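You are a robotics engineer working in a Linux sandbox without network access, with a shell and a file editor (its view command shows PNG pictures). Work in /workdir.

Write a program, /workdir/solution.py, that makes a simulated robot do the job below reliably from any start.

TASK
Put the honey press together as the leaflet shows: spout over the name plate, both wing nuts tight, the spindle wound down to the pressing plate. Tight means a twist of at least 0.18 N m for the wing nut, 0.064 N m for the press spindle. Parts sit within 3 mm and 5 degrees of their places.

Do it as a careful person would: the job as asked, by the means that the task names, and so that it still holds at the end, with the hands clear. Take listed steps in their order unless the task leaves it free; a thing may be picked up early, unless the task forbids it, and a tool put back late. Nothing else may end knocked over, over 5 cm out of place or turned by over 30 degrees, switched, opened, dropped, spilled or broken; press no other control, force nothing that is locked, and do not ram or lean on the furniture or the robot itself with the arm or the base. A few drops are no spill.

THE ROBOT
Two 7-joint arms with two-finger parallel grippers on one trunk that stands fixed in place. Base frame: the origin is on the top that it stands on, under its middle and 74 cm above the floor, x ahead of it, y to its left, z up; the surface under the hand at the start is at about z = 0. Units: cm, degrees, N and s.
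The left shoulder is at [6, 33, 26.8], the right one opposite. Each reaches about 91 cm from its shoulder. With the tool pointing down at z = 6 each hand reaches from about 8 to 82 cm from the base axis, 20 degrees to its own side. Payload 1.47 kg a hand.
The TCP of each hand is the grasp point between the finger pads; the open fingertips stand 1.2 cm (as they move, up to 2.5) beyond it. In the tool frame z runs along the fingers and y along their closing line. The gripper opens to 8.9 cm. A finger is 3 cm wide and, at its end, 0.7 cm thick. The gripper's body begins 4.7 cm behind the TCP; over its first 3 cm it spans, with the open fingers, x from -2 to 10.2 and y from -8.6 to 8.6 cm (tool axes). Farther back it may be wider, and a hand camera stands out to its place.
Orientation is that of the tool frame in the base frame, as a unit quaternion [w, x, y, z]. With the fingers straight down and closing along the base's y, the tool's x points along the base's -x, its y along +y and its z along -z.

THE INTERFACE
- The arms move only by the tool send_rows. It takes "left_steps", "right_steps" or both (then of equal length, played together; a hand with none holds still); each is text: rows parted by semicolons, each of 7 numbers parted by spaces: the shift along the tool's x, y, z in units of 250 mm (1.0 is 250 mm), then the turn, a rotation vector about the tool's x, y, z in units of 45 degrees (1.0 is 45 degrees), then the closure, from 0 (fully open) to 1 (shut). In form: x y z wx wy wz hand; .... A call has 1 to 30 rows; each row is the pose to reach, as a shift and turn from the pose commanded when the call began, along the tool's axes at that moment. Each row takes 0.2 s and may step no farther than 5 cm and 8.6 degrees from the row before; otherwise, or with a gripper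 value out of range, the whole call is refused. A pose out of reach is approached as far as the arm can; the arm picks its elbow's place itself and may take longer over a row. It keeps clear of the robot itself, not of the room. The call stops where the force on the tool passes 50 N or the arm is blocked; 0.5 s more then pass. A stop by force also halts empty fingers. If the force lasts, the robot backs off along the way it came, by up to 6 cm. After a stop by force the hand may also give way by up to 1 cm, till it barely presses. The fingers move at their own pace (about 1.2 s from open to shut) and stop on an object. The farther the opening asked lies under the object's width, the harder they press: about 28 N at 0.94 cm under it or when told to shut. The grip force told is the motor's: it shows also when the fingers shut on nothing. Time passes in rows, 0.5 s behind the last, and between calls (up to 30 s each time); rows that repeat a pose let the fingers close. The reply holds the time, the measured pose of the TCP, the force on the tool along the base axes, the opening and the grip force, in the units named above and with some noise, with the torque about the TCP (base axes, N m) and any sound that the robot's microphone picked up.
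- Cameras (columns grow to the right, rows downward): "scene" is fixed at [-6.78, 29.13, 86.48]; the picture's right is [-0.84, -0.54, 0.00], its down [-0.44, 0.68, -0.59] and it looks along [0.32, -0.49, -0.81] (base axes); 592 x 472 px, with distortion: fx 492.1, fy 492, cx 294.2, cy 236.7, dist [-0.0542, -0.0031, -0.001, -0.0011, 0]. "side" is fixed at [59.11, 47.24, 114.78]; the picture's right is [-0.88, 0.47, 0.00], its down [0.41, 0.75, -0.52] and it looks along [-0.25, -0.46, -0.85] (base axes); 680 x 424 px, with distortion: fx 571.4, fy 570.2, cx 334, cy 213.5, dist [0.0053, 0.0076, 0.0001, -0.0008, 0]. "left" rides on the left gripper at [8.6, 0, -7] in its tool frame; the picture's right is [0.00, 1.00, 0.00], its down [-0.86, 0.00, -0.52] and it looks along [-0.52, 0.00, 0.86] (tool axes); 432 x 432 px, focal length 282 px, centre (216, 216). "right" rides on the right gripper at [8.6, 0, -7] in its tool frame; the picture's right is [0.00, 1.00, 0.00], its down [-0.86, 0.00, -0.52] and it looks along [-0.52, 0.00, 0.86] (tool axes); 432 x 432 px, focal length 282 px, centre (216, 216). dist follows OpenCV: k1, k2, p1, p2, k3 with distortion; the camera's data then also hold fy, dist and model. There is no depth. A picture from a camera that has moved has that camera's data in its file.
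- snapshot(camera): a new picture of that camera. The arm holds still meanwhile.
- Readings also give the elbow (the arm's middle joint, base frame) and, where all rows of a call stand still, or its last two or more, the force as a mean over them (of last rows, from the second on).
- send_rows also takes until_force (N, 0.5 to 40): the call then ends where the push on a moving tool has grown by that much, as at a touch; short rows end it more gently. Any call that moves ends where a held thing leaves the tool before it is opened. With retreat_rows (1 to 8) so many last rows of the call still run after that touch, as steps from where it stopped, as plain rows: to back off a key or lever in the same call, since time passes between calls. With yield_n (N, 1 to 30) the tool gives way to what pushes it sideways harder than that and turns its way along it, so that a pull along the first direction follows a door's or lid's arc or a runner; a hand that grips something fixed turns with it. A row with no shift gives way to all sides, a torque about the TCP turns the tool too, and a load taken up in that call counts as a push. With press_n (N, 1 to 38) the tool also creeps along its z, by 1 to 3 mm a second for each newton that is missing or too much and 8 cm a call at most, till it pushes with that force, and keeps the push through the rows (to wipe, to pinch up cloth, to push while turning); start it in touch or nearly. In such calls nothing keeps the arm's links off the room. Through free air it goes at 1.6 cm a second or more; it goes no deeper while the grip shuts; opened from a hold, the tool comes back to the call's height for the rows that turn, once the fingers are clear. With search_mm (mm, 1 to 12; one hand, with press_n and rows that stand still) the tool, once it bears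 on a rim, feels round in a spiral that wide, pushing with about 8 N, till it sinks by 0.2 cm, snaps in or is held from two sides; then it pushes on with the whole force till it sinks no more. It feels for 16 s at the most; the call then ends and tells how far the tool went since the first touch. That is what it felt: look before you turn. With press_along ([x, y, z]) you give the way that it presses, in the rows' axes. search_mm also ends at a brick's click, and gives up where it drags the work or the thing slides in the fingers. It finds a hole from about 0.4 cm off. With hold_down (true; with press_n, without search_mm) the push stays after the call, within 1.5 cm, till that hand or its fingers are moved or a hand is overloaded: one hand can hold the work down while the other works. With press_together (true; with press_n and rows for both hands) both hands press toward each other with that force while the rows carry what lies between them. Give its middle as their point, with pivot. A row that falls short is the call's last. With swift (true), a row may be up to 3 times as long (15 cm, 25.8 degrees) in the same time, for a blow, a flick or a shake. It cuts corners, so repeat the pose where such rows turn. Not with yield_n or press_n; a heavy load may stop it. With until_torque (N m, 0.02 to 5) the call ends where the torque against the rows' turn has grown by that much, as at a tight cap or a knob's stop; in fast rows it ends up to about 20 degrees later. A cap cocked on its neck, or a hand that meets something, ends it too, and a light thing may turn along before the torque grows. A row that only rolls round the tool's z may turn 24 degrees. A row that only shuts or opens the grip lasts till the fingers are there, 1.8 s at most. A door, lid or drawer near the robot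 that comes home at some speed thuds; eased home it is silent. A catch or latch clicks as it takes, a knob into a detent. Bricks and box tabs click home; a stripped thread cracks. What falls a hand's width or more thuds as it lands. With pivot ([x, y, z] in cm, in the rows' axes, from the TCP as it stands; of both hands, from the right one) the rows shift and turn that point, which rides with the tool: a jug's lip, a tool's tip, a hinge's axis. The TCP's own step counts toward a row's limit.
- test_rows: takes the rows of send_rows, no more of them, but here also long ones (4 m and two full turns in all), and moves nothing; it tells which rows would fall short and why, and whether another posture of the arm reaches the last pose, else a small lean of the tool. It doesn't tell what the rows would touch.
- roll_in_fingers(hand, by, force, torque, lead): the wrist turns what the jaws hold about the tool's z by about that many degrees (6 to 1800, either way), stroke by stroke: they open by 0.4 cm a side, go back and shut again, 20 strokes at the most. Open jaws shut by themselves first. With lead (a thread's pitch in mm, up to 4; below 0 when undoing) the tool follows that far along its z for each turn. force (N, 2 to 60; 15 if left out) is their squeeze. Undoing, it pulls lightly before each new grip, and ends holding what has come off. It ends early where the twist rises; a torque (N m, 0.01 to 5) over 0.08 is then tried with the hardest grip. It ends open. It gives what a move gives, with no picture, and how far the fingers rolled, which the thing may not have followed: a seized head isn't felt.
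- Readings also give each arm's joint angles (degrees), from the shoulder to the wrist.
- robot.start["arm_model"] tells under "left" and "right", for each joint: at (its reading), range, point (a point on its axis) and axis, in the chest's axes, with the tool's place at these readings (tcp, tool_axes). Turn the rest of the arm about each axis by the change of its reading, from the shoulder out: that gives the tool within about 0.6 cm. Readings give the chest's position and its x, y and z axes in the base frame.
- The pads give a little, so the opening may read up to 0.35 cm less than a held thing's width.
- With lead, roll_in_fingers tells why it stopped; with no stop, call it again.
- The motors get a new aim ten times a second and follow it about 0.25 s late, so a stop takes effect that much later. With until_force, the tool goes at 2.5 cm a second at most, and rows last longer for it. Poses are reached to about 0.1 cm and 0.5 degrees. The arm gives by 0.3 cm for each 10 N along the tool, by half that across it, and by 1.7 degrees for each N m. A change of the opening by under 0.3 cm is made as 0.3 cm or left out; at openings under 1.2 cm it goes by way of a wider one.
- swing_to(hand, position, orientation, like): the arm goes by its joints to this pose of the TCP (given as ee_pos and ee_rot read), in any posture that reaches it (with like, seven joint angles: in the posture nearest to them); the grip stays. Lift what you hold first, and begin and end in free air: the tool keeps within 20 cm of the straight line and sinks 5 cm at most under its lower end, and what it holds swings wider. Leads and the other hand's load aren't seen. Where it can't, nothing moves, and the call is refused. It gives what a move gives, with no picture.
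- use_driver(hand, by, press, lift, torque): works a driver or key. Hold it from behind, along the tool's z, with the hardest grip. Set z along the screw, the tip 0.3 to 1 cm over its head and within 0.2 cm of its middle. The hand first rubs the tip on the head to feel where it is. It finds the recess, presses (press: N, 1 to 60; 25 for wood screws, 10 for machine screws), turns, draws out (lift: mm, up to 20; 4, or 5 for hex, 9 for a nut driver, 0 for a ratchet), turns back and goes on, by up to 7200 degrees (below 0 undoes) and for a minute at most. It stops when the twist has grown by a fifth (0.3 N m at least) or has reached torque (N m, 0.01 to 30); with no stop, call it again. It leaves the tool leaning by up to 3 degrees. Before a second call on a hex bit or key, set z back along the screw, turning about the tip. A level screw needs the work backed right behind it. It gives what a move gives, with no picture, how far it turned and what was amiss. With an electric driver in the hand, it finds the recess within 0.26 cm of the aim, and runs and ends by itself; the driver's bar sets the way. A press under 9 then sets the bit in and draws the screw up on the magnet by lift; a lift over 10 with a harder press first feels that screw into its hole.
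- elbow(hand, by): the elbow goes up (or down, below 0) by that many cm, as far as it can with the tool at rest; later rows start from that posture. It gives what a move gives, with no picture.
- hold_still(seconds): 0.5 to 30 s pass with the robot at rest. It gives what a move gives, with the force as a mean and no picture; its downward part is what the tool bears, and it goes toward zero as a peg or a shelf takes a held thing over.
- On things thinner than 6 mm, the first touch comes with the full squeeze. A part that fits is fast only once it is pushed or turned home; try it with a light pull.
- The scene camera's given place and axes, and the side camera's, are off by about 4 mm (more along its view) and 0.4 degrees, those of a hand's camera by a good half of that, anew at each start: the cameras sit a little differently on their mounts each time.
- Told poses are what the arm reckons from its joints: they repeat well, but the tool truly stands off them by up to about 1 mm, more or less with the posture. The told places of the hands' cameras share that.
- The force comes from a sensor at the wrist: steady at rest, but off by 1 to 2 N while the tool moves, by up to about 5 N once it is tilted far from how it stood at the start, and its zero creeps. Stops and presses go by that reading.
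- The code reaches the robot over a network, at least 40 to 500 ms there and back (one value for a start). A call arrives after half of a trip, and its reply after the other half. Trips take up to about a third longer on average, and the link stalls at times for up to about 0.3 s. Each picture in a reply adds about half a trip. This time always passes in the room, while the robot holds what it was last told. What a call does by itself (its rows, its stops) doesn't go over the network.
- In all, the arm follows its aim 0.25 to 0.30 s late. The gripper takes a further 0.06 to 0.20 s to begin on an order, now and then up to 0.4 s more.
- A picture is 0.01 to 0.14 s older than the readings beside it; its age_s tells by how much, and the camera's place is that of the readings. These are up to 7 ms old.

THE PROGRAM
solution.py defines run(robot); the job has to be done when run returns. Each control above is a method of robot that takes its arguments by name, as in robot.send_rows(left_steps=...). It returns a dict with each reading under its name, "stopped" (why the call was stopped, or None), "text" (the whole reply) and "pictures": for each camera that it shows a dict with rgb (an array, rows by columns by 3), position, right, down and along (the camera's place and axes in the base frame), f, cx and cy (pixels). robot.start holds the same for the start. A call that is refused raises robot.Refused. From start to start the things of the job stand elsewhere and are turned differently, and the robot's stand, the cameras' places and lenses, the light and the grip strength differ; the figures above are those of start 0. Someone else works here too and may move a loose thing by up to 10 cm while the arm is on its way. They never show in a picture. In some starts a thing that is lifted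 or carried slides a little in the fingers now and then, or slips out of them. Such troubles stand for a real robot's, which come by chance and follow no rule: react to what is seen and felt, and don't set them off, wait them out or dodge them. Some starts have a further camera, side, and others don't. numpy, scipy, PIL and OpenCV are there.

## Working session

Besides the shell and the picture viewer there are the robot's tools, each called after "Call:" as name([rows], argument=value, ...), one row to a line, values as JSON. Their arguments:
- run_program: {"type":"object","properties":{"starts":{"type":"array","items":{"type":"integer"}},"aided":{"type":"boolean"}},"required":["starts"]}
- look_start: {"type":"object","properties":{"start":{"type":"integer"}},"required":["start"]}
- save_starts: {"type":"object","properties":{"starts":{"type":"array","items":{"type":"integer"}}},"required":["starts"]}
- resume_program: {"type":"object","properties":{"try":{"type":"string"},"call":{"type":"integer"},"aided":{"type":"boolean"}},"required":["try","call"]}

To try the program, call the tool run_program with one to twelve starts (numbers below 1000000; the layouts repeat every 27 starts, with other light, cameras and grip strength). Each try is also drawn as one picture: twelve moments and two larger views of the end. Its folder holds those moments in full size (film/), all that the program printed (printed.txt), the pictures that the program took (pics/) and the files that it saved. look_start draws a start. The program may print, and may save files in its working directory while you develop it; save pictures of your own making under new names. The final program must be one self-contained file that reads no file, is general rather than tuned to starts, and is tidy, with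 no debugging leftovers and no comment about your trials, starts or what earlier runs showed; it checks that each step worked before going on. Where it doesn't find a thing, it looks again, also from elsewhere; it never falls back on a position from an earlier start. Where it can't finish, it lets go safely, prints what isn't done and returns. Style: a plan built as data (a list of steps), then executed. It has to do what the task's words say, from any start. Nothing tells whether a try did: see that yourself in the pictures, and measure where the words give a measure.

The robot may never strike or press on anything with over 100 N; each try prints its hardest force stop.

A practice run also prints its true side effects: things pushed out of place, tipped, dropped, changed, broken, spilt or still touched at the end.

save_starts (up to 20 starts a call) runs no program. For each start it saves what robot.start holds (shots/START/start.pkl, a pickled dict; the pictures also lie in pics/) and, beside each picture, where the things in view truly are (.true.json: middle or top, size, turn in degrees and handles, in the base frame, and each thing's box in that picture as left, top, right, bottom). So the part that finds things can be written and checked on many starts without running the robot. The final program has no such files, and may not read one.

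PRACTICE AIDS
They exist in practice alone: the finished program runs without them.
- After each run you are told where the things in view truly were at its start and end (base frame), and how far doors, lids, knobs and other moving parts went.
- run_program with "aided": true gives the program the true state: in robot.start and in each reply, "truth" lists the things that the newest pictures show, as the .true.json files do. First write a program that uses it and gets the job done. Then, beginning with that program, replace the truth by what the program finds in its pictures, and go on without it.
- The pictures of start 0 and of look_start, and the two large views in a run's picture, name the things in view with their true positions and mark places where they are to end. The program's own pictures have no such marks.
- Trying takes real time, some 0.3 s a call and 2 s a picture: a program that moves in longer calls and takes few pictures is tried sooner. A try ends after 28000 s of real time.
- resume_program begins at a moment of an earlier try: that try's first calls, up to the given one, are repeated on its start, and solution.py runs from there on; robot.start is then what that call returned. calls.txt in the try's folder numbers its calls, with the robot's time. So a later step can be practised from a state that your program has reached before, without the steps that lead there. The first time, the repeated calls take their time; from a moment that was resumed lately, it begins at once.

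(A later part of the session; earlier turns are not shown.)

```bash
cd /workdir && ls && ls src tools bak dev && wc -l src/*.py
```

```text
bak
dev
pics
runs
shots
solution.py
src
start0
tmp
tools
bak:
final1.py
src1
src2
src3
src4
src5
src6
src7

dev:
aid.py
aided.py
base0.py
ex1.py
ex10.py
ex11.py
ex2.py
ex3.py
ex4.py
ex5.py
ex6.py
ex7.py
ex8.py
ex9.py
kin0.py
model.py
resume.py
toss.py
trace.py
x_swing.py

src:
10_geom.py
20_parts.py
30_kin.py
40_vision.py
45_find.py
50_arm.py
60_hands.py
65_move.py
70_scout.py
80_job.py
90_plan.py

tools:
build.sh
dims.py
dims2.py
dims3.py
dry.sh
dv.py
ed.py
fake.py
gripstats.py
lay.py
lg.sh
mont.py
offs.py
pics.py
pk.py
replay.py
resume.py
show.py
slips.py
state.py
summ.py
takes.py
unused.py
   215 src/10_geom.py
    63 src/20_parts.py
   318 src/30_kin.py
   152 src/40_vision.py
   133 src/45_find.py
   128 src/50_arm.py
   157 src/60_hands.py
   164 src/65_move.py
   233 src/70_scout.py
   540 src/80_job.py
    52 src/90_plan.py
  2155 total
```

```bash
cd /workdir && cat src/80_job.py | head -330
```

```text
# ---------------------------------------------------------------------------- the work

@dataclass
class Thread:
    pitch: float
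    end: float          # the height of the part when it is wound down
    twist: float        # N m to which it is tightened
    period: float       # the turn after which it offers the same grip
    grip: Grip


@dataclass
class Seat:
    """A part's place in the frame's axes; for a threaded part, the place where the thread takes."""
    at: np.ndarray
    yaws: tuple         # the turns that it may have there
    entry: float        # how far above its place it first meets the press
    below: str = None   # the part that it fits into, if that is not the frame
    play: float = 0.0   # how far it may be set off that part's middle, toward the frame's
    thread: Thread = None

    def place(self, poses, yaw):
        """The place in the base frame, given the poses of the frame and of what is on it."""
        T = poses['frame'] @ self.at
        off = (apply(poses[self.below], np.array([0, 0, self.entry])) - T[:3, 3])[:2] if self.below else np.zeros(2)
        off *= max(0, 1 - self.play / (np.linalg.norm(off) + 1e-6))
        return standing(*T[:2, 3] + off, T[2, 3], heading(T) + yaw)

    def holds(self, T, slack=1.0):
        """Whether a part at the pose T, in the frame's axes, sits in this place or on its thread."""
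        if self.thread:
            head = apply(T, np.array([0, 0, self.thread.grip.at[2, 3] - 1.5]))
            return math.dist(head[:2], self.at[:2, 3]) < 0.9 and self.thread.end - 0.5 < T[2, 3] < self.at[2, 3] + 0.4 and lean(T) < 12
        x, y, z = (T[:3, 3] - self.at[:3, 3]) / slack
        turned = 0 if self.yaws == ANY else min(abs(wrap(heading(T) - yaw)) for yaw in self.yaws)
        return math.hypot(x, y) < 0.27 and -0.4 < z < 0.25 and lean(T) < 3.5 * slack and turned < 3 * slack


ANY = tuple(range(0, 360, 30))
NUT = Thread(0.125, SHOULDER + BAR_TOP, 0.26, 180, Grip(pinch((0, 0, 1.9), 90, 0, 0.45, 0.33), 0.33, 5.4))
SCREW = Thread(0.6, BASE_TOP + PAN_FLOOR + COMB_TOP + PLATE_TOP, 0.14, 60, Grip(pinch((0, 0, 8.4), 30, 0, 1.0, 4.7), 4.7, 6.6))
SEATS = {
    'pan': Seat(shift(z=BASE_TOP), (180,), 0.5),
    'basket': Seat(shift(z=BASE_TOP + PAN_FLOOR), ANY, 0.7, 'pan', 0.11),
    'plate': Seat(shift(z=BASE_TOP + PAN_FLOOR + COMB_TOP), ANY, 2.8, 'basket', 0.08),
    'bar': Seat(shift(z=SHOULDER), (90, -90), 2.5),
    'nut 1': Seat(shift(0, -POST, STUD_TOP - 0.2), ANY, 0.2, thread=NUT),
    'nut 2': Seat(shift(0, POST, STUD_TOP - 0.2), ANY, 0.2, thread=NUT),
    'spindle': Seat(shift(z=SHOULDER + BUSH_TOP - 0.6), ANY, 0.6, 'bar', thread=SCREW),
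}
HOVER = 0.5         # the gap at which a part is lined up
FIRST_TURN = 45     # a threaded part is turned by so much before it is let go
EASY, AWKWARD, HOPELESS = 5, 16, 60     # what the errands cost that bring a part to its seat
SNUG = 0.06         # N m from which on a thread is turned in small steps


@dataclass
class Errand:
    """An arm's routes to a grip on a part. With stages, the part passes these poses to another
    place on the table; without, it goes to its seat."""
    arm: Arm
    grip: Grip
    routes: list
    cost: float
    stages: tuple = ()
    sequel: float = 0.0     # what the errands will cost that have to follow it

    @property
    def total(self):
        return self.cost + self.sequel


class Job:
    """The steps of the work. Each raises a Setback unless it sees or feels that it has worked."""

    def __init__(self, robot):
        self.bench = Bench()
        self.mover = Mover(robot, self.bench)
        self.scout, self.poses = Scout(self.mover), self.bench.poses
        self.missed = []    # the errands that have failed since the last one that worked
        self.upset = False  # whether a step has failed since the table was last looked over

    def prepare(self):
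        for arm in self.mover.arms:
            arm.move(shift(z=max(0, 38 - arm.tool[2, 3])) @ arm.tool)
        self.scout.survey()
        self.scout.name_plate()

    # ---- choosing what to do with a part

    def ways_on(self, name, load):
        """The routes that bring a held part down to its seat."""
        seat = SEATS[name]
        place = seat.place(self.poses, 0)
        stages = [(seat.entry + HOVER, 0), (0, 0)] + [(0, -FIRST_TURN), (11, -FIRST_TURN)] * bool(seat.thread)
        return [Route([place @ standing(0, 0, z, yaw + more) @ inverse(load) for z, more in stages], 0, yaw) for yaw in seat.yaws]

    def picks(self, arm, name, grips, goals, slants):
        """The arm's routes to those of the grips that leave the hand room at one of the goals; best first.

        The slants are the sideways offsets from which the hand may come down.
        """
        def misses(grip):
            return sum(errand.arm is arm and apart(errand.grip.at, grip.at)[1] < 15 for errand in self.missed)

        T, found = self.scout.pose_of(name), []
        grips = [replace(grip, cost=grip.cost + 3 * misses(grip)) for grip in grips if misses(grip) < 2]
        rise = lifted(T, bulk(kind_of(name)), self.bench.travel_height()) @ inverse(T)
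        for opening in sorted({grip.opening for grip in grips}):
            group = sorted((grip for grip in grips if grip.opening == opening), key=lambda grip: grip.cost)
            openings = opening, min(grip.width for grip in group)
            gaps = self.mover.room(arm, [opening]).route_gap(
                [[shift(z=4) @ grip.entry(T), grip.entry(T), T @ grip.at] for grip in group], 1)
            room, routes, taken = self.mover.room(arm, openings, [name]), [], set()
            for k in np.argsort([grip.cost for grip in group] + crowding(gaps)):
                grip = group[k]
                if gaps[k] >= 0 and grip.at[:3, :3].tobytes() not in taken:
                    gap = room.hand_gap(np.array(goals) @ grip.at).max()
                    if gap >= 0:
                        taken.add(grip.at[:3, :3].tobytes())
                        routes += [Route([top @ grip.entry(T), grip.entry(T), T @ grip.at, top @ T @ grip.at],
                                         grip.cost + crowding(gap) + rank / 2, grip)
                                   for rank, top in enumerate(shift(*slant) @ rise for slant in slants)]
            found += self.mover.plan(arm, routes, openings, [name])
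        return sorted(found, key=lambda route: route.cost)

    def errand(self, name, grips, goals, complete, slants=((0, 0),)):
        """The best errand with one of the grips, if any. complete(arm, grip, picks) plans on from one grip's picks."""
        for arm in self.mover.arms if goals else ():
            picks, found = self.picks(arm, name, grips, goals, slants), []
            for grip in list(dict.fromkeys(pick.choice for pick in picks))[:8]:
                own = [pick for pick in picks if pick.choice is grip]
                if all(own[0].cost + 1.5 < errand.cost for errand in found):
                    found += filter(None, [complete(arm, grip, own)])
            if found:
                return min(found, key=lambda errand: errand.cost)
        return None

    def errand_to_seat(self, name, grips):
        def complete(arm, grip, picks):
            load = inverse(grip.at)
            puts = self.mover.plan(arm, self.ways_on(name, load), (grip.opening, grip.width), [name], (name, load, picks[0].posture))
            return puts and Errand(arm, grip, picks, picks[0].cost + puts[0].cost)

        return self.errand(name, grips, [SEATS[name].place(self.poses, yaw) for yaw in SEATS[name].yaws], complete)

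    def errand_to_spot(self, name, grips, spots):
        """The part is lifted no higher than it needs to be, and carried in a straight line."""
        T, carries = self.poses[name], []
        for lift in (2.5, 6, 12, 20):
            ways = [(shift(z=lift) @ T, shift(z=lift + max(0, T[2, 3] - goal[2, 3])) @ goal, goal) for goal, _ in spots]
            gaps = self.bench.part_gap(name, sampled([way[:2] for way in ways], 2, 30), table=True).min(1)
            carries += [(way, cost + lift / 3) for way, (_, cost), gap in zip(ways, spots, gaps) if gap > 0.5]

        def complete(arm, grip, picks):
            room = self.mover.room(arm, (grip.opening, grip.width), [name])
            gaps = room.hand_gap(np.array([way for way, _ in carries]).reshape(-1, 4, 4) @ grip.at).reshape(-1, 3).min(1)
            costs = [cost + grip.cost for _, cost in carries] + crowding(gaps)
            away = grip.at @ shift(z=-grip.back)
            routes = [Route([*picks[0].corners[2:5], *(np.array(way) @ grip.at), way[-1] @ away, shift(z=16) @ way[-1] @ away],
                            cost + grip.cost, way) for way, cost in (carries[k] for k in np.argsort(costs) if gaps[k] >= 0)]
            routes = self.mover.plan(arm, routes[:60] + routes[60::len(routes) // 100 + 1], (grip.opening, grip.width), [name])
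            return routes and Errand(arm, grip, [route for route in routes if route.choice is routes[0].choice],
                                     routes[0].cost, routes[0].choice, EASY)

        outward = min((T[:2, 3] - foot for foot in self.scout.feet), key=np.linalg.norm)
        slants = [(0, 0), 8 * unit(outward)] if np.linalg.norm(outward) < 18 else [(0, 0)]
        return self.errand(name, grips, [goal for goal, _ in spots] if carries else [], complete, slants)

    def free_spots(self, name, attitudes):
        """Poses on the table for a part, with costs: better if they are near, in the open and of an earlier attitude."""
        T, steps = self.poses[name], np.arange(-42, 43, 3)
        here = apply(T, bulk(kind_of(name))[:, :3]).mean(0)
        places = np.array([(here[0] + x, here[1] + y, 1.0) for x in steps for y in steps if 15 < here[0] + x < 53 and here[1] + y < 26])
        room = np.min([solid.distance(places) for solid in self.bench.solids([name])[1:] + self.scout.robot], 0)
        costs = np.linalg.norm(places - here, axis=1) / 6 + np.maximum(10 - room, 0) * 0.6 \
            + np.maximum(self.bench.corner[1] + 18 - places[:, 1], 0) / 5
        best, spots = [], []
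        for k in np.argsort(costs):
            if len(best) < 9 and all(math.dist(places[k], places[j]) > 4 + len(best) / 2 for j in best):
                best.append(k)
        for rank, attitude in enumerate(attitudes):
            attitude = turn('z', heading(T) - heading(attitude)) @ pose(axes=attitude[:3, :3])
            corners = np.concatenate([solid.corners for solid in shape_of(name, attitude)])
            attitude = shift(*-corners.mean(0)[:2], -corners[:, 2].min()) @ attitude
            spots += [(standing(*places[k, :2], 0, yaw) @ attitude, costs[k] + 0.3 * rank + abs(yaw) / 90)
                      for k in best for yaw in range(-120, 121, 30)]
        gaps = self.bench.part_gap(name, np.array([goal for goal, _ in spots]))
        return [spot for spot, gap in zip(spots, gaps) if gap > 1]

    def awkwardness(self, name, T):
        """A quick guess at the cost of taking a part again that is left lying at T, with the press built up."""
        grips = righting_grips(kind_of(name), T) if 55 < lean(T) < OVERTURNED else []
        if not grips:
            return 0
        room = self.mover.room(self.mover.arms[0], [grips[0].opening], [name])
        room.solids.append(box((-6, 6), (-10, 10), (0, 18), at=self.poses['frame']))
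        gaps = room.route_gap([[shift(z=16) @ T @ grip.at, T @ grip.at] for grip in grips], 4)
        return min([10] + [grip.cost + crowding(gap) for grip, gap in zip(grips, gaps) if gap >= 0])

    @contextlib.contextmanager
    def built_up(self, name, T):
        """Supposes for a while that a part is at T and that the parts before it are on the press."""
        now = dict(self.poses)
        for part in itertools.takewhile(lambda part: part != name, SEATS):
            self.poses[part] = SEATS[part].place(self.poses, SEATS[part].yaws[0])
        self.poses[name] = T
        try:
            yield
        finally:
            self.poses.update(now)

    def errand_onward(self, name):
        """An errand that brings a part to its seat or, if it must stand for that, sets it upright."""
        kind, T = kind_of(name), self.poses[name]
        if lean(T) < 25:
            return self.errand_to_seat(name, upright_grips(kind))
        if kind == 'spindle' and lean(T) < OVERTURNED:
            return self.errand_to_seat(name, righting_grips(kind, T))
        return self.errand_to_spot(name, righting_grips(kind, T), self.free_spots(name, toppling(kind, T)))

    def cost_from(self, name, T):
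        """What it will cost to bring a part from the pose T to the built-up press."""
        if lean(T) > 25 and not righting_grips(kind_of(name), T):
            return AWKWARD - 1
        with self.built_up(name, T):
            errand = self.errand_onward(name)
        return errand.total if errand else HOPELESS

    def errand_aside(self, name):
        """An errand that brings a part out into the open, to where it is easy to go on with it."""
        kind, T, found = kind_of(name), self.poses[name], []
        for grips, attitudes in shifts(kind, T):
            spots = [(goal, cost + max(self.awkwardness(name, rest) for rest in resting(kind, goal)))
                     for goal, cost in self.free_spots(name, attitudes) if apart(T, goal)[0] > 4 or apart(T, goal)[1] > 25]
            for _ in range(5):
                errand = self.errand_to_spot(name, grips, spots)
                if not errand:
                    break
                tried = errand.stages[-1]
                found.append(replace(errand, sequel=max(self.cost_from(name, rest) for rest in resting(kind, tried))))
                if found[-1].sequel < AWKWARD:
                    break
                spots = [(goal, cost + found[-1].sequel / 6 * (apart(tried, goal)[0] < 8) * (1 + 2 * (apart(tried, goal)[1] < 50)))
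                         for goal, cost in spots]
            if any(errand.sequel < HOPELESS for errand in found):
                break
        return min(found, key=lambda errand: errand.total, default=None)

    def next_errand(self, name):
        return self.errand_onward(name) or self.errand_aside(name)

    def thoroughly(self, search, name):
        """Searches for an errand; if there is none, once more with many more postures."""
        errand = search(name)
        if not errand:
            self.mover.effort = THOROUGH
            errand = search(name)
        self.mover.effort = QUICK
        return errand

    # ---- taking and putting down

    def above(self, name, grip):
        """The tool pose with the fingertips just over a part, on the way to a grip."""
        T = self.poses[name]
        top = max(solid.corners[:, 2].max() for solid in shape_of(name, T))
        tips = apply(grip.entry(T), finger_spheres(grip.opening)[:, :3])[:, 2].min()
        return shift(z=top + 1.5 - tips) @ grip.entry(T)

    def lower(self, arm, goal):
        if arm.feel(goal) > 0.3:
            raise Setback(f'something is in the way of the {arm.side} hand')

    def clasp(self, arm, name, grip):
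        arm.open(0)
        arm.rest()
        if not grip.holds(arm.opening):
            raise Setback(f'the fingers did not close on the {kind_of(name)}')

    def take(self, name, errand):
        arm, grip, routes = errand.arm, errand.grip, errand.routes
        if arm not in self.scout.calibrated:
            self.scout.calibrate(arm)
            routes = [replace(route, straight=False) for route in routes]
        arm.open(grip.opening)
        self.mover.start(arm, routes)
        for close in (False, True):
            view = arm.picture()
            if close or view.inside(view.project(self.poses[name][:3, 3]), 15):
                self.scout.refit(name, [view], (0.3, 0.3, 0.06, 0.3, 0.3, 3))
            self.lower(arm, self.above(name, grip))
        arm.move(self.above(name, grip), exact=True)
        self.lower(arm, grip.entry(self.poses[name]))
        if grip.beside:
            self.lower(arm, self.poses[name] @ grip.at)
        self.clasp(arm, name, grip)
        arm.held, arm.load, arm.grip = name, inverse(grip.at), grip

    def let_go(self, arm):
        self.poses[arm.held], arm.held = arm.tool @ arm.load, None
        arm.open(arm.grip.opening)
        if arm.grip.back:
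            arm.move(arm.aim @ shift(z=-arm.grip.back), step=1)
        self.mover.rise(arm)

    def set_down(self, arm, goal):
        """Lowers the held part to its pose on the table, by feel, and lets it go."""
        goal = goal @ inverse(arm.load)
        if arm.feel(shift(z=1) @ goal) < 0.3:
            arm.feel(shift(z=-0.5) @ goal, 0.1, 3)
        self.let_go(arm)

    def run_errand(self, name, errand):
        self.missed.append(errand)
        self.take(name, errand)
        if errand.stages:
            for stage in errand.stages[:-1]:
                errand.arm.move(stage @ errand.grip.at, step=2)
            self.set_down(errand.arm, errand.stages[-1])
        else:
            self.put_on(errand.arm)
        self.missed.clear()

    def clear_way(self, name):
        """Moves a small part aside now if the built-up press would leave it harder to take."""
        for _ in range(3):
            self.scout.inspect(name)
```

```bash
cd /workdir && cat src/80_job.py | tail -n +331; cat src/90_plan.py; cat tools/build.sh tools/dry.sh
```

```text
            with self.built_up(name, self.poses[name]):
                later = self.next_errand(name)
            now = (not later or later.total > AWKWARD) and self.thoroughly(self.errand_aside, name)
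            if not now or later and later.total + 6 * later.grip.rough < max(0.8 * now.total, now.sequel + 4):
                return
            self.run_errand(name, now)

    # ---- putting parts on the press

    def line_up(self, arm, yaw):
        """Brings the held part just over its place, going by pictures that show them both."""
        seat = SEATS[arm.held]
        for _ in range(5):
            view = arm.picture()
            self.scout.in_hand(arm, view)
            place = seat.place(self.scout.see_press([view], 0.12, seat.below), yaw)
            hover = shift(z=seat.entry + HOVER) @ place
            distance, angle = apart(hover, arm.tool @ arm.load)
            if distance > 2:
                self.lower(arm, shift(z=1) @ hover @ inverse(arm.load))
            arm.move(hover @ inverse(arm.load), step=0.5, exact=True)
            if distance < 0.25 and angle < 1.5:
                break
        return place

    def press(self, arm, force, unloaded):
        """The options for a call that presses straight down; unloaded is the reading in free air."""
        return {'press_n': float(np.clip(force + unloaded[2], 1, 15)), 'press_along': (-arm.tool[2, :3]).tolist()}

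    def insert(self, arm, place, search):
        """Lowers the lined-up part; tells whether it went home, or for a thread, whether it holds."""
        seat, hover, unloaded = SEATS[arm.held], arm.tool, arm.reading('force')

        def height():
            return (arm.tool @ arm.load)[2, 3] - place[2, 3]

        def sink():
            arm.feel(shift(z=-0.4 - height()) @ arm.tool, 0.07 if seat.thread else 0.14, 4)

        sink()
        if search and (seat.thread or height() > 0.25):
            arm.send([np.zeros(6)] * 2, search_mm=4, **self.press(arm, 6, unloaded))
            sink()
        if seat.thread:
            arm.orbit((arm.tool @ arm.load)[:3, 3], FIRST_TURN, 0, 5, **self.press(arm, 5, unloaded))
            arm.rest()
            home = height() < 0.3 and arm.feel(shift(z=0.8) @ arm.tool, 0.07, 4) > 0.35
        else:
            home = height() < 0.25
        if not home:
            arm.feel(shift(z=hover[2, 3] - arm.tool[2, 3]) @ arm.tool, 0.2, 8)
            arm.move(hover)
        return home

    def put_on(self, arm):
        name = arm.held
        self.mover.rise(arm)
        self.scout.in_hand(arm, arm.picture())
        yaw = self.mover.go(arm, self.ways_on(name, arm.load), (arm.opening, arm.grip.opening)).choice
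        self.scout.offered[name] = SEATS[name].place(self.poses, yaw)
        if not any(self.insert(arm, self.line_up(arm, yaw), search) for search in (False, True, True)):
            raise Setback(f'the {kind_of(name)} does not go into its place')
        self.let_go(arm)
        self.scout.offered[name] = self.poses[name]

    def sits(self, name):
        """Looks at a part from two sides, and tells whether it sits in its place."""
        seat = SEATS[name]
        self.scout.mounted.discard(name)
        views = self.scout.inspect(name)
        if apart(self.poses['frame'] @ seat.at, self.poses[name])[0] > 4:
            self.scout.offered.pop(name, None)
            return False
        self.scout.offered[name] = self.poses[name]
        frame = self.scout.see_press(views, 0.3)['frame']
        self.scout.move_press(frame)
        T = inverse(frame) @ self.poses[name]
        if seat.holds(T):
            level = standing(*seat.at[:2, 3], T[2, 3], heading(T)) if seat.thread else levelled(T, seat.at[2, 3])
            self.poses[name] = self.poses['frame'] @ level
            self.scout.mounted.add(name)
            del self.scout.offered[name]
        return seat.holds(T)

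    def mount(self, name):
        """Brings a part to its place, or starts it on its thread; by way of the table if need be."""
        for tries in itertools.count():
            if self.sits(name):
                return
            errand = tries < 5 and self.thoroughly(self.next_errand, name)
            if not errand:
                raise Setback(f'there is no way to get the {kind_of(name)} to its place')
            self.run_errand(name, errand)

    # ---- threads

    def reach_round(self, name):
        """Brings a hand over a threaded part and finds its axis from both ends of a stroke.

        Gives the arm and the part's heading at which a stroke ends.
        """
        thread, T = SEATS[name].thread, self.poses[name]
        grip, (x, y, z) = thread.grip, T[:3, 3]
        routes = [Route([standing(x, y, height, yaw - turned) @ grip.at
                         for height, turned in ((z, 0), (z, 95), (thread.end, 190))], 0, yaw - 185) for yaw in ANY]
        arm = self.mover.arms[0]
        arm.open(grip.opening)
        route = self.mover.go(arm, routes, (grip.opening, grip.width), [name])
        self.lower(arm, shift(z=2.5) @ route.corners[2])
        views = [arm.picture()]
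        arm.roll(180)
        views.append(arm.picture())
        T = self.scout.refit(name, views, (0.2, 0.2, 0.1, 0.3, 0.3, 10))
        ahead = 185 - (route.choice + 185 - heading(T)) % thread.period
        self.poses[name] = standing(*T[:3, 3], route.choice + ahead)
        arm.roll(5 - ahead)
        arm.move(shift(z=2) @ self.poses[name] @ grip.at, exact=True)
        self.lower(arm, self.poses[name] @ grip.at)
        return arm, route.choice

    def screw_down(self, name):
        """Turns a started part stroke by stroke, and in small steps where its twist has begun to rise."""
        thread, (arm, last) = SEATS[name].thread, self.reach_round(name)
        grip, small_steps = thread.grip, 2

        def ahead():
            return wrap(heading(self.poses[name]) - last - 90) + 90

        def screw(angle, **options):
            before, T = heading(arm.tool), self.poses[name]
            reply = arm.orbit(T[:3, 3], angle, thread.pitch, **options)
            turned = wrap(before - heading(arm.tool) - 90) + 90
            self.poses[name] = self.scout.offered[name] = shift(z=-thread.pitch * turned / 360) @ T @ turn('z', -turned)
            return reply

        while self.poses[name][2, 3] > thread.end - 0.35:
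            arm.move(self.poses[name] @ grip.at, exact=True)
            arm.rest()
            free = arm.reading('ft_torque')[2]
            self.clasp(arm, name, grip)
            for _ in range(70):
                if ahead() <= 3:
                    break
                if small_steps:
                    screw(3)
                    arm.rest()
                    twist = arm.reading('ft_torque')[2] - free
                    if twist >= thread.twist:
                        arm.open(grip.opening)
                        return self.mover.rise(arm)
                    small_steps -= twist < SNUG
                elif screw(ahead(), until_torque=SNUG)['stopped']:
                    small_steps = 8
            arm.open(grip.opening)
            arm.roll(-180)
            self.poses[name] = self.poses[name] @ turn('z', 180)
        raise Setback(f'the {kind_of(name)} does not get tight')

    def wind(self, name):
        """Winds a started part down until it is tight, and looks whether it is all the way down."""
        if name not in self.scout.mounted:
            self.mount(name)
        self.scout.mounted.discard(name)
        self.scout.offered[name] = self.poses[name]
        self.screw_down(name)
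        if not self.sits(name) or self.poses[name][2, 3] > SEATS[name].thread.end + 0.25:
            raise Setback(f'the {kind_of(name)} is not wound down')

    def review(self):
        """Looks whether all parts are still in their places."""
        _, views = self.scout.close_views('plate', 32)
        frame = self.scout.see_press(views, 0.3)['frame']
        for name, seat in SEATS.items():
            fit = fit_pose(views, SHAPES[kind_of(name)], self.poses[name], (0.1, 0.1, 0.1, 0.3, 0.3, 2), (8, 4, 2),
                           self.scout.hiders(views, [name]))
            if fit.count > FEW and (fit.support < FIRM or not seat.holds(inverse(frame) @ fit.pose, 1.6)):
                raise Setback(f'the {kind_of(name)} has left its place')

    # ---- setbacks

    def put_back(self, arm):
        """Sets the held part down where it came from, or on a free spot, or else straight below."""
        name, T = arm.held, self.poses[arm.held]
        back = [(T, -3 if name == 'spindle' and lean(T) < 25 else 5)] if T[2, 3] < 1.5 else []
        routes = [Route([goal @ inverse(arm.load)], cost, goal) for goal, cost in back + self.free_spots(name, [T])]
        self.scout.offered.pop(name, None)
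        try:
            goal = self.mover.go(arm, routes, (arm.opening, arm.grip.opening)).choice
        except NoRoom:
            T = arm.tool @ arm.load
            goal = shift(z=-min(solid.corners[:, 2].min() for solid in shape_of(name, T))) @ T
        self.set_down(arm, goal)

    def clear_hands(self):
        """Puts down what is held, opens the fingers and lifts the hands."""
        for arm in self.mover.arms:
            arm.rest(1.5)
            if arm.opening < 0.15:
                arm.held = None
            if arm.held:
                self.put_back(arm)
            if arm.reading('grasp_force') > 5:
                arm.open(np.clip(arm.opening + 1, 2.6, WIDEST))
            self.mover.rise(arm)

    def recover(self):
        self.clear_hands()
        if 'frame' in self.poses:
            self.scout.survey()
        self.upset = False


# ---------------------------------------------------------------------------- the plan

@dataclass
class Step:
    title: str
    action: object
    parts: tuple = ()
    attempts: int = 10
    needed: bool = True


PLAN = [
    Step('find the press and its parts', Job.prepare),
    Step('see that the first wing nut stays within reach', Job.clear_way, ('nut 1',), 4, False),
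    Step('see that the second wing nut stays within reach', Job.clear_way, ('nut 2',), 4, False),
    Step('see that the spindle stays within reach', Job.clear_way, ('spindle',), 4, False),
    Step('set the drip pan in the frame, spout over the name plate', Job.mount, ('pan',)),
    Step('stand the basket in the pan', Job.mount, ('basket',)),
    Step('lay the pressing plate in the basket', Job.mount, ('plate',)),
    Step('put the cross bar on the posts', Job.mount, ('bar',)),
    Step('start the first wing nut', Job.mount, ('nut 1',)),
    Step('tighten the first wing nut', Job.wind, ('nut 1',)),
    Step('start the second wing nut', Job.mount, ('nut 2',)),
    Step('tighten the second wing nut', Job.wind, ('nut 2',)),
    Step('start the spindle in the bar', Job.mount, ('spindle',)),
    Step('wind the spindle down to the plate', Job.wind, ('spindle',)),
    Step('look the press over', Job.review),
]


def carry_out(job, step):
    """Tries a step until it has worked; tells whether the work can go on."""
    for _ in range(step.attempts):
        try:
            if job.upset:
                job.recover()
            step.action(job, *step.parts)
            return True
        except (Setback, ValueError, LookupError) as setback:
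            job.upset = True
            print(f'{step.title}: {setback}')
    return not step.needed


def run(robot):
    job = Job(robot)
    left = list(itertools.dropwhile(lambda step: carry_out(job, step), PLAN))
    with contextlib.suppress(Setback):
        job.clear_hands()
    print('Not done: ' + '; '.join(step.title for step in left) if left else 'The honey press is assembled.')
#!/bin/bash
cd /workdir; cat src/*.py "$@" > solution.py; python3 -c "import ast;ast.parse(open('solution.py').read())" && wc -l solution.py
#!/bin/bash
cd /workdir; export OMP_NUM_THREADS=1
L=("$@"); [ ${#L[@]} -eq 0 ] && L=($(seq 0 26))
A=(); B=(); for i in "${!L[@]}"; do if ((i%2)); then B+=(${L[$i]}); else A+=(${L[$i]}); fi; done
(QUIET=1 timeout 1500 python3 tools/fake.py "${A[@]}" > tmp/d1.txt 2>&1 & QUIET=1 timeout 1500 python3 tools/fake.py "${B[@]}" > tmp/d2.txt 2>&1; wait); sort -n tmp/d1.txt tmp/d2.txt | cut -c1-230
```

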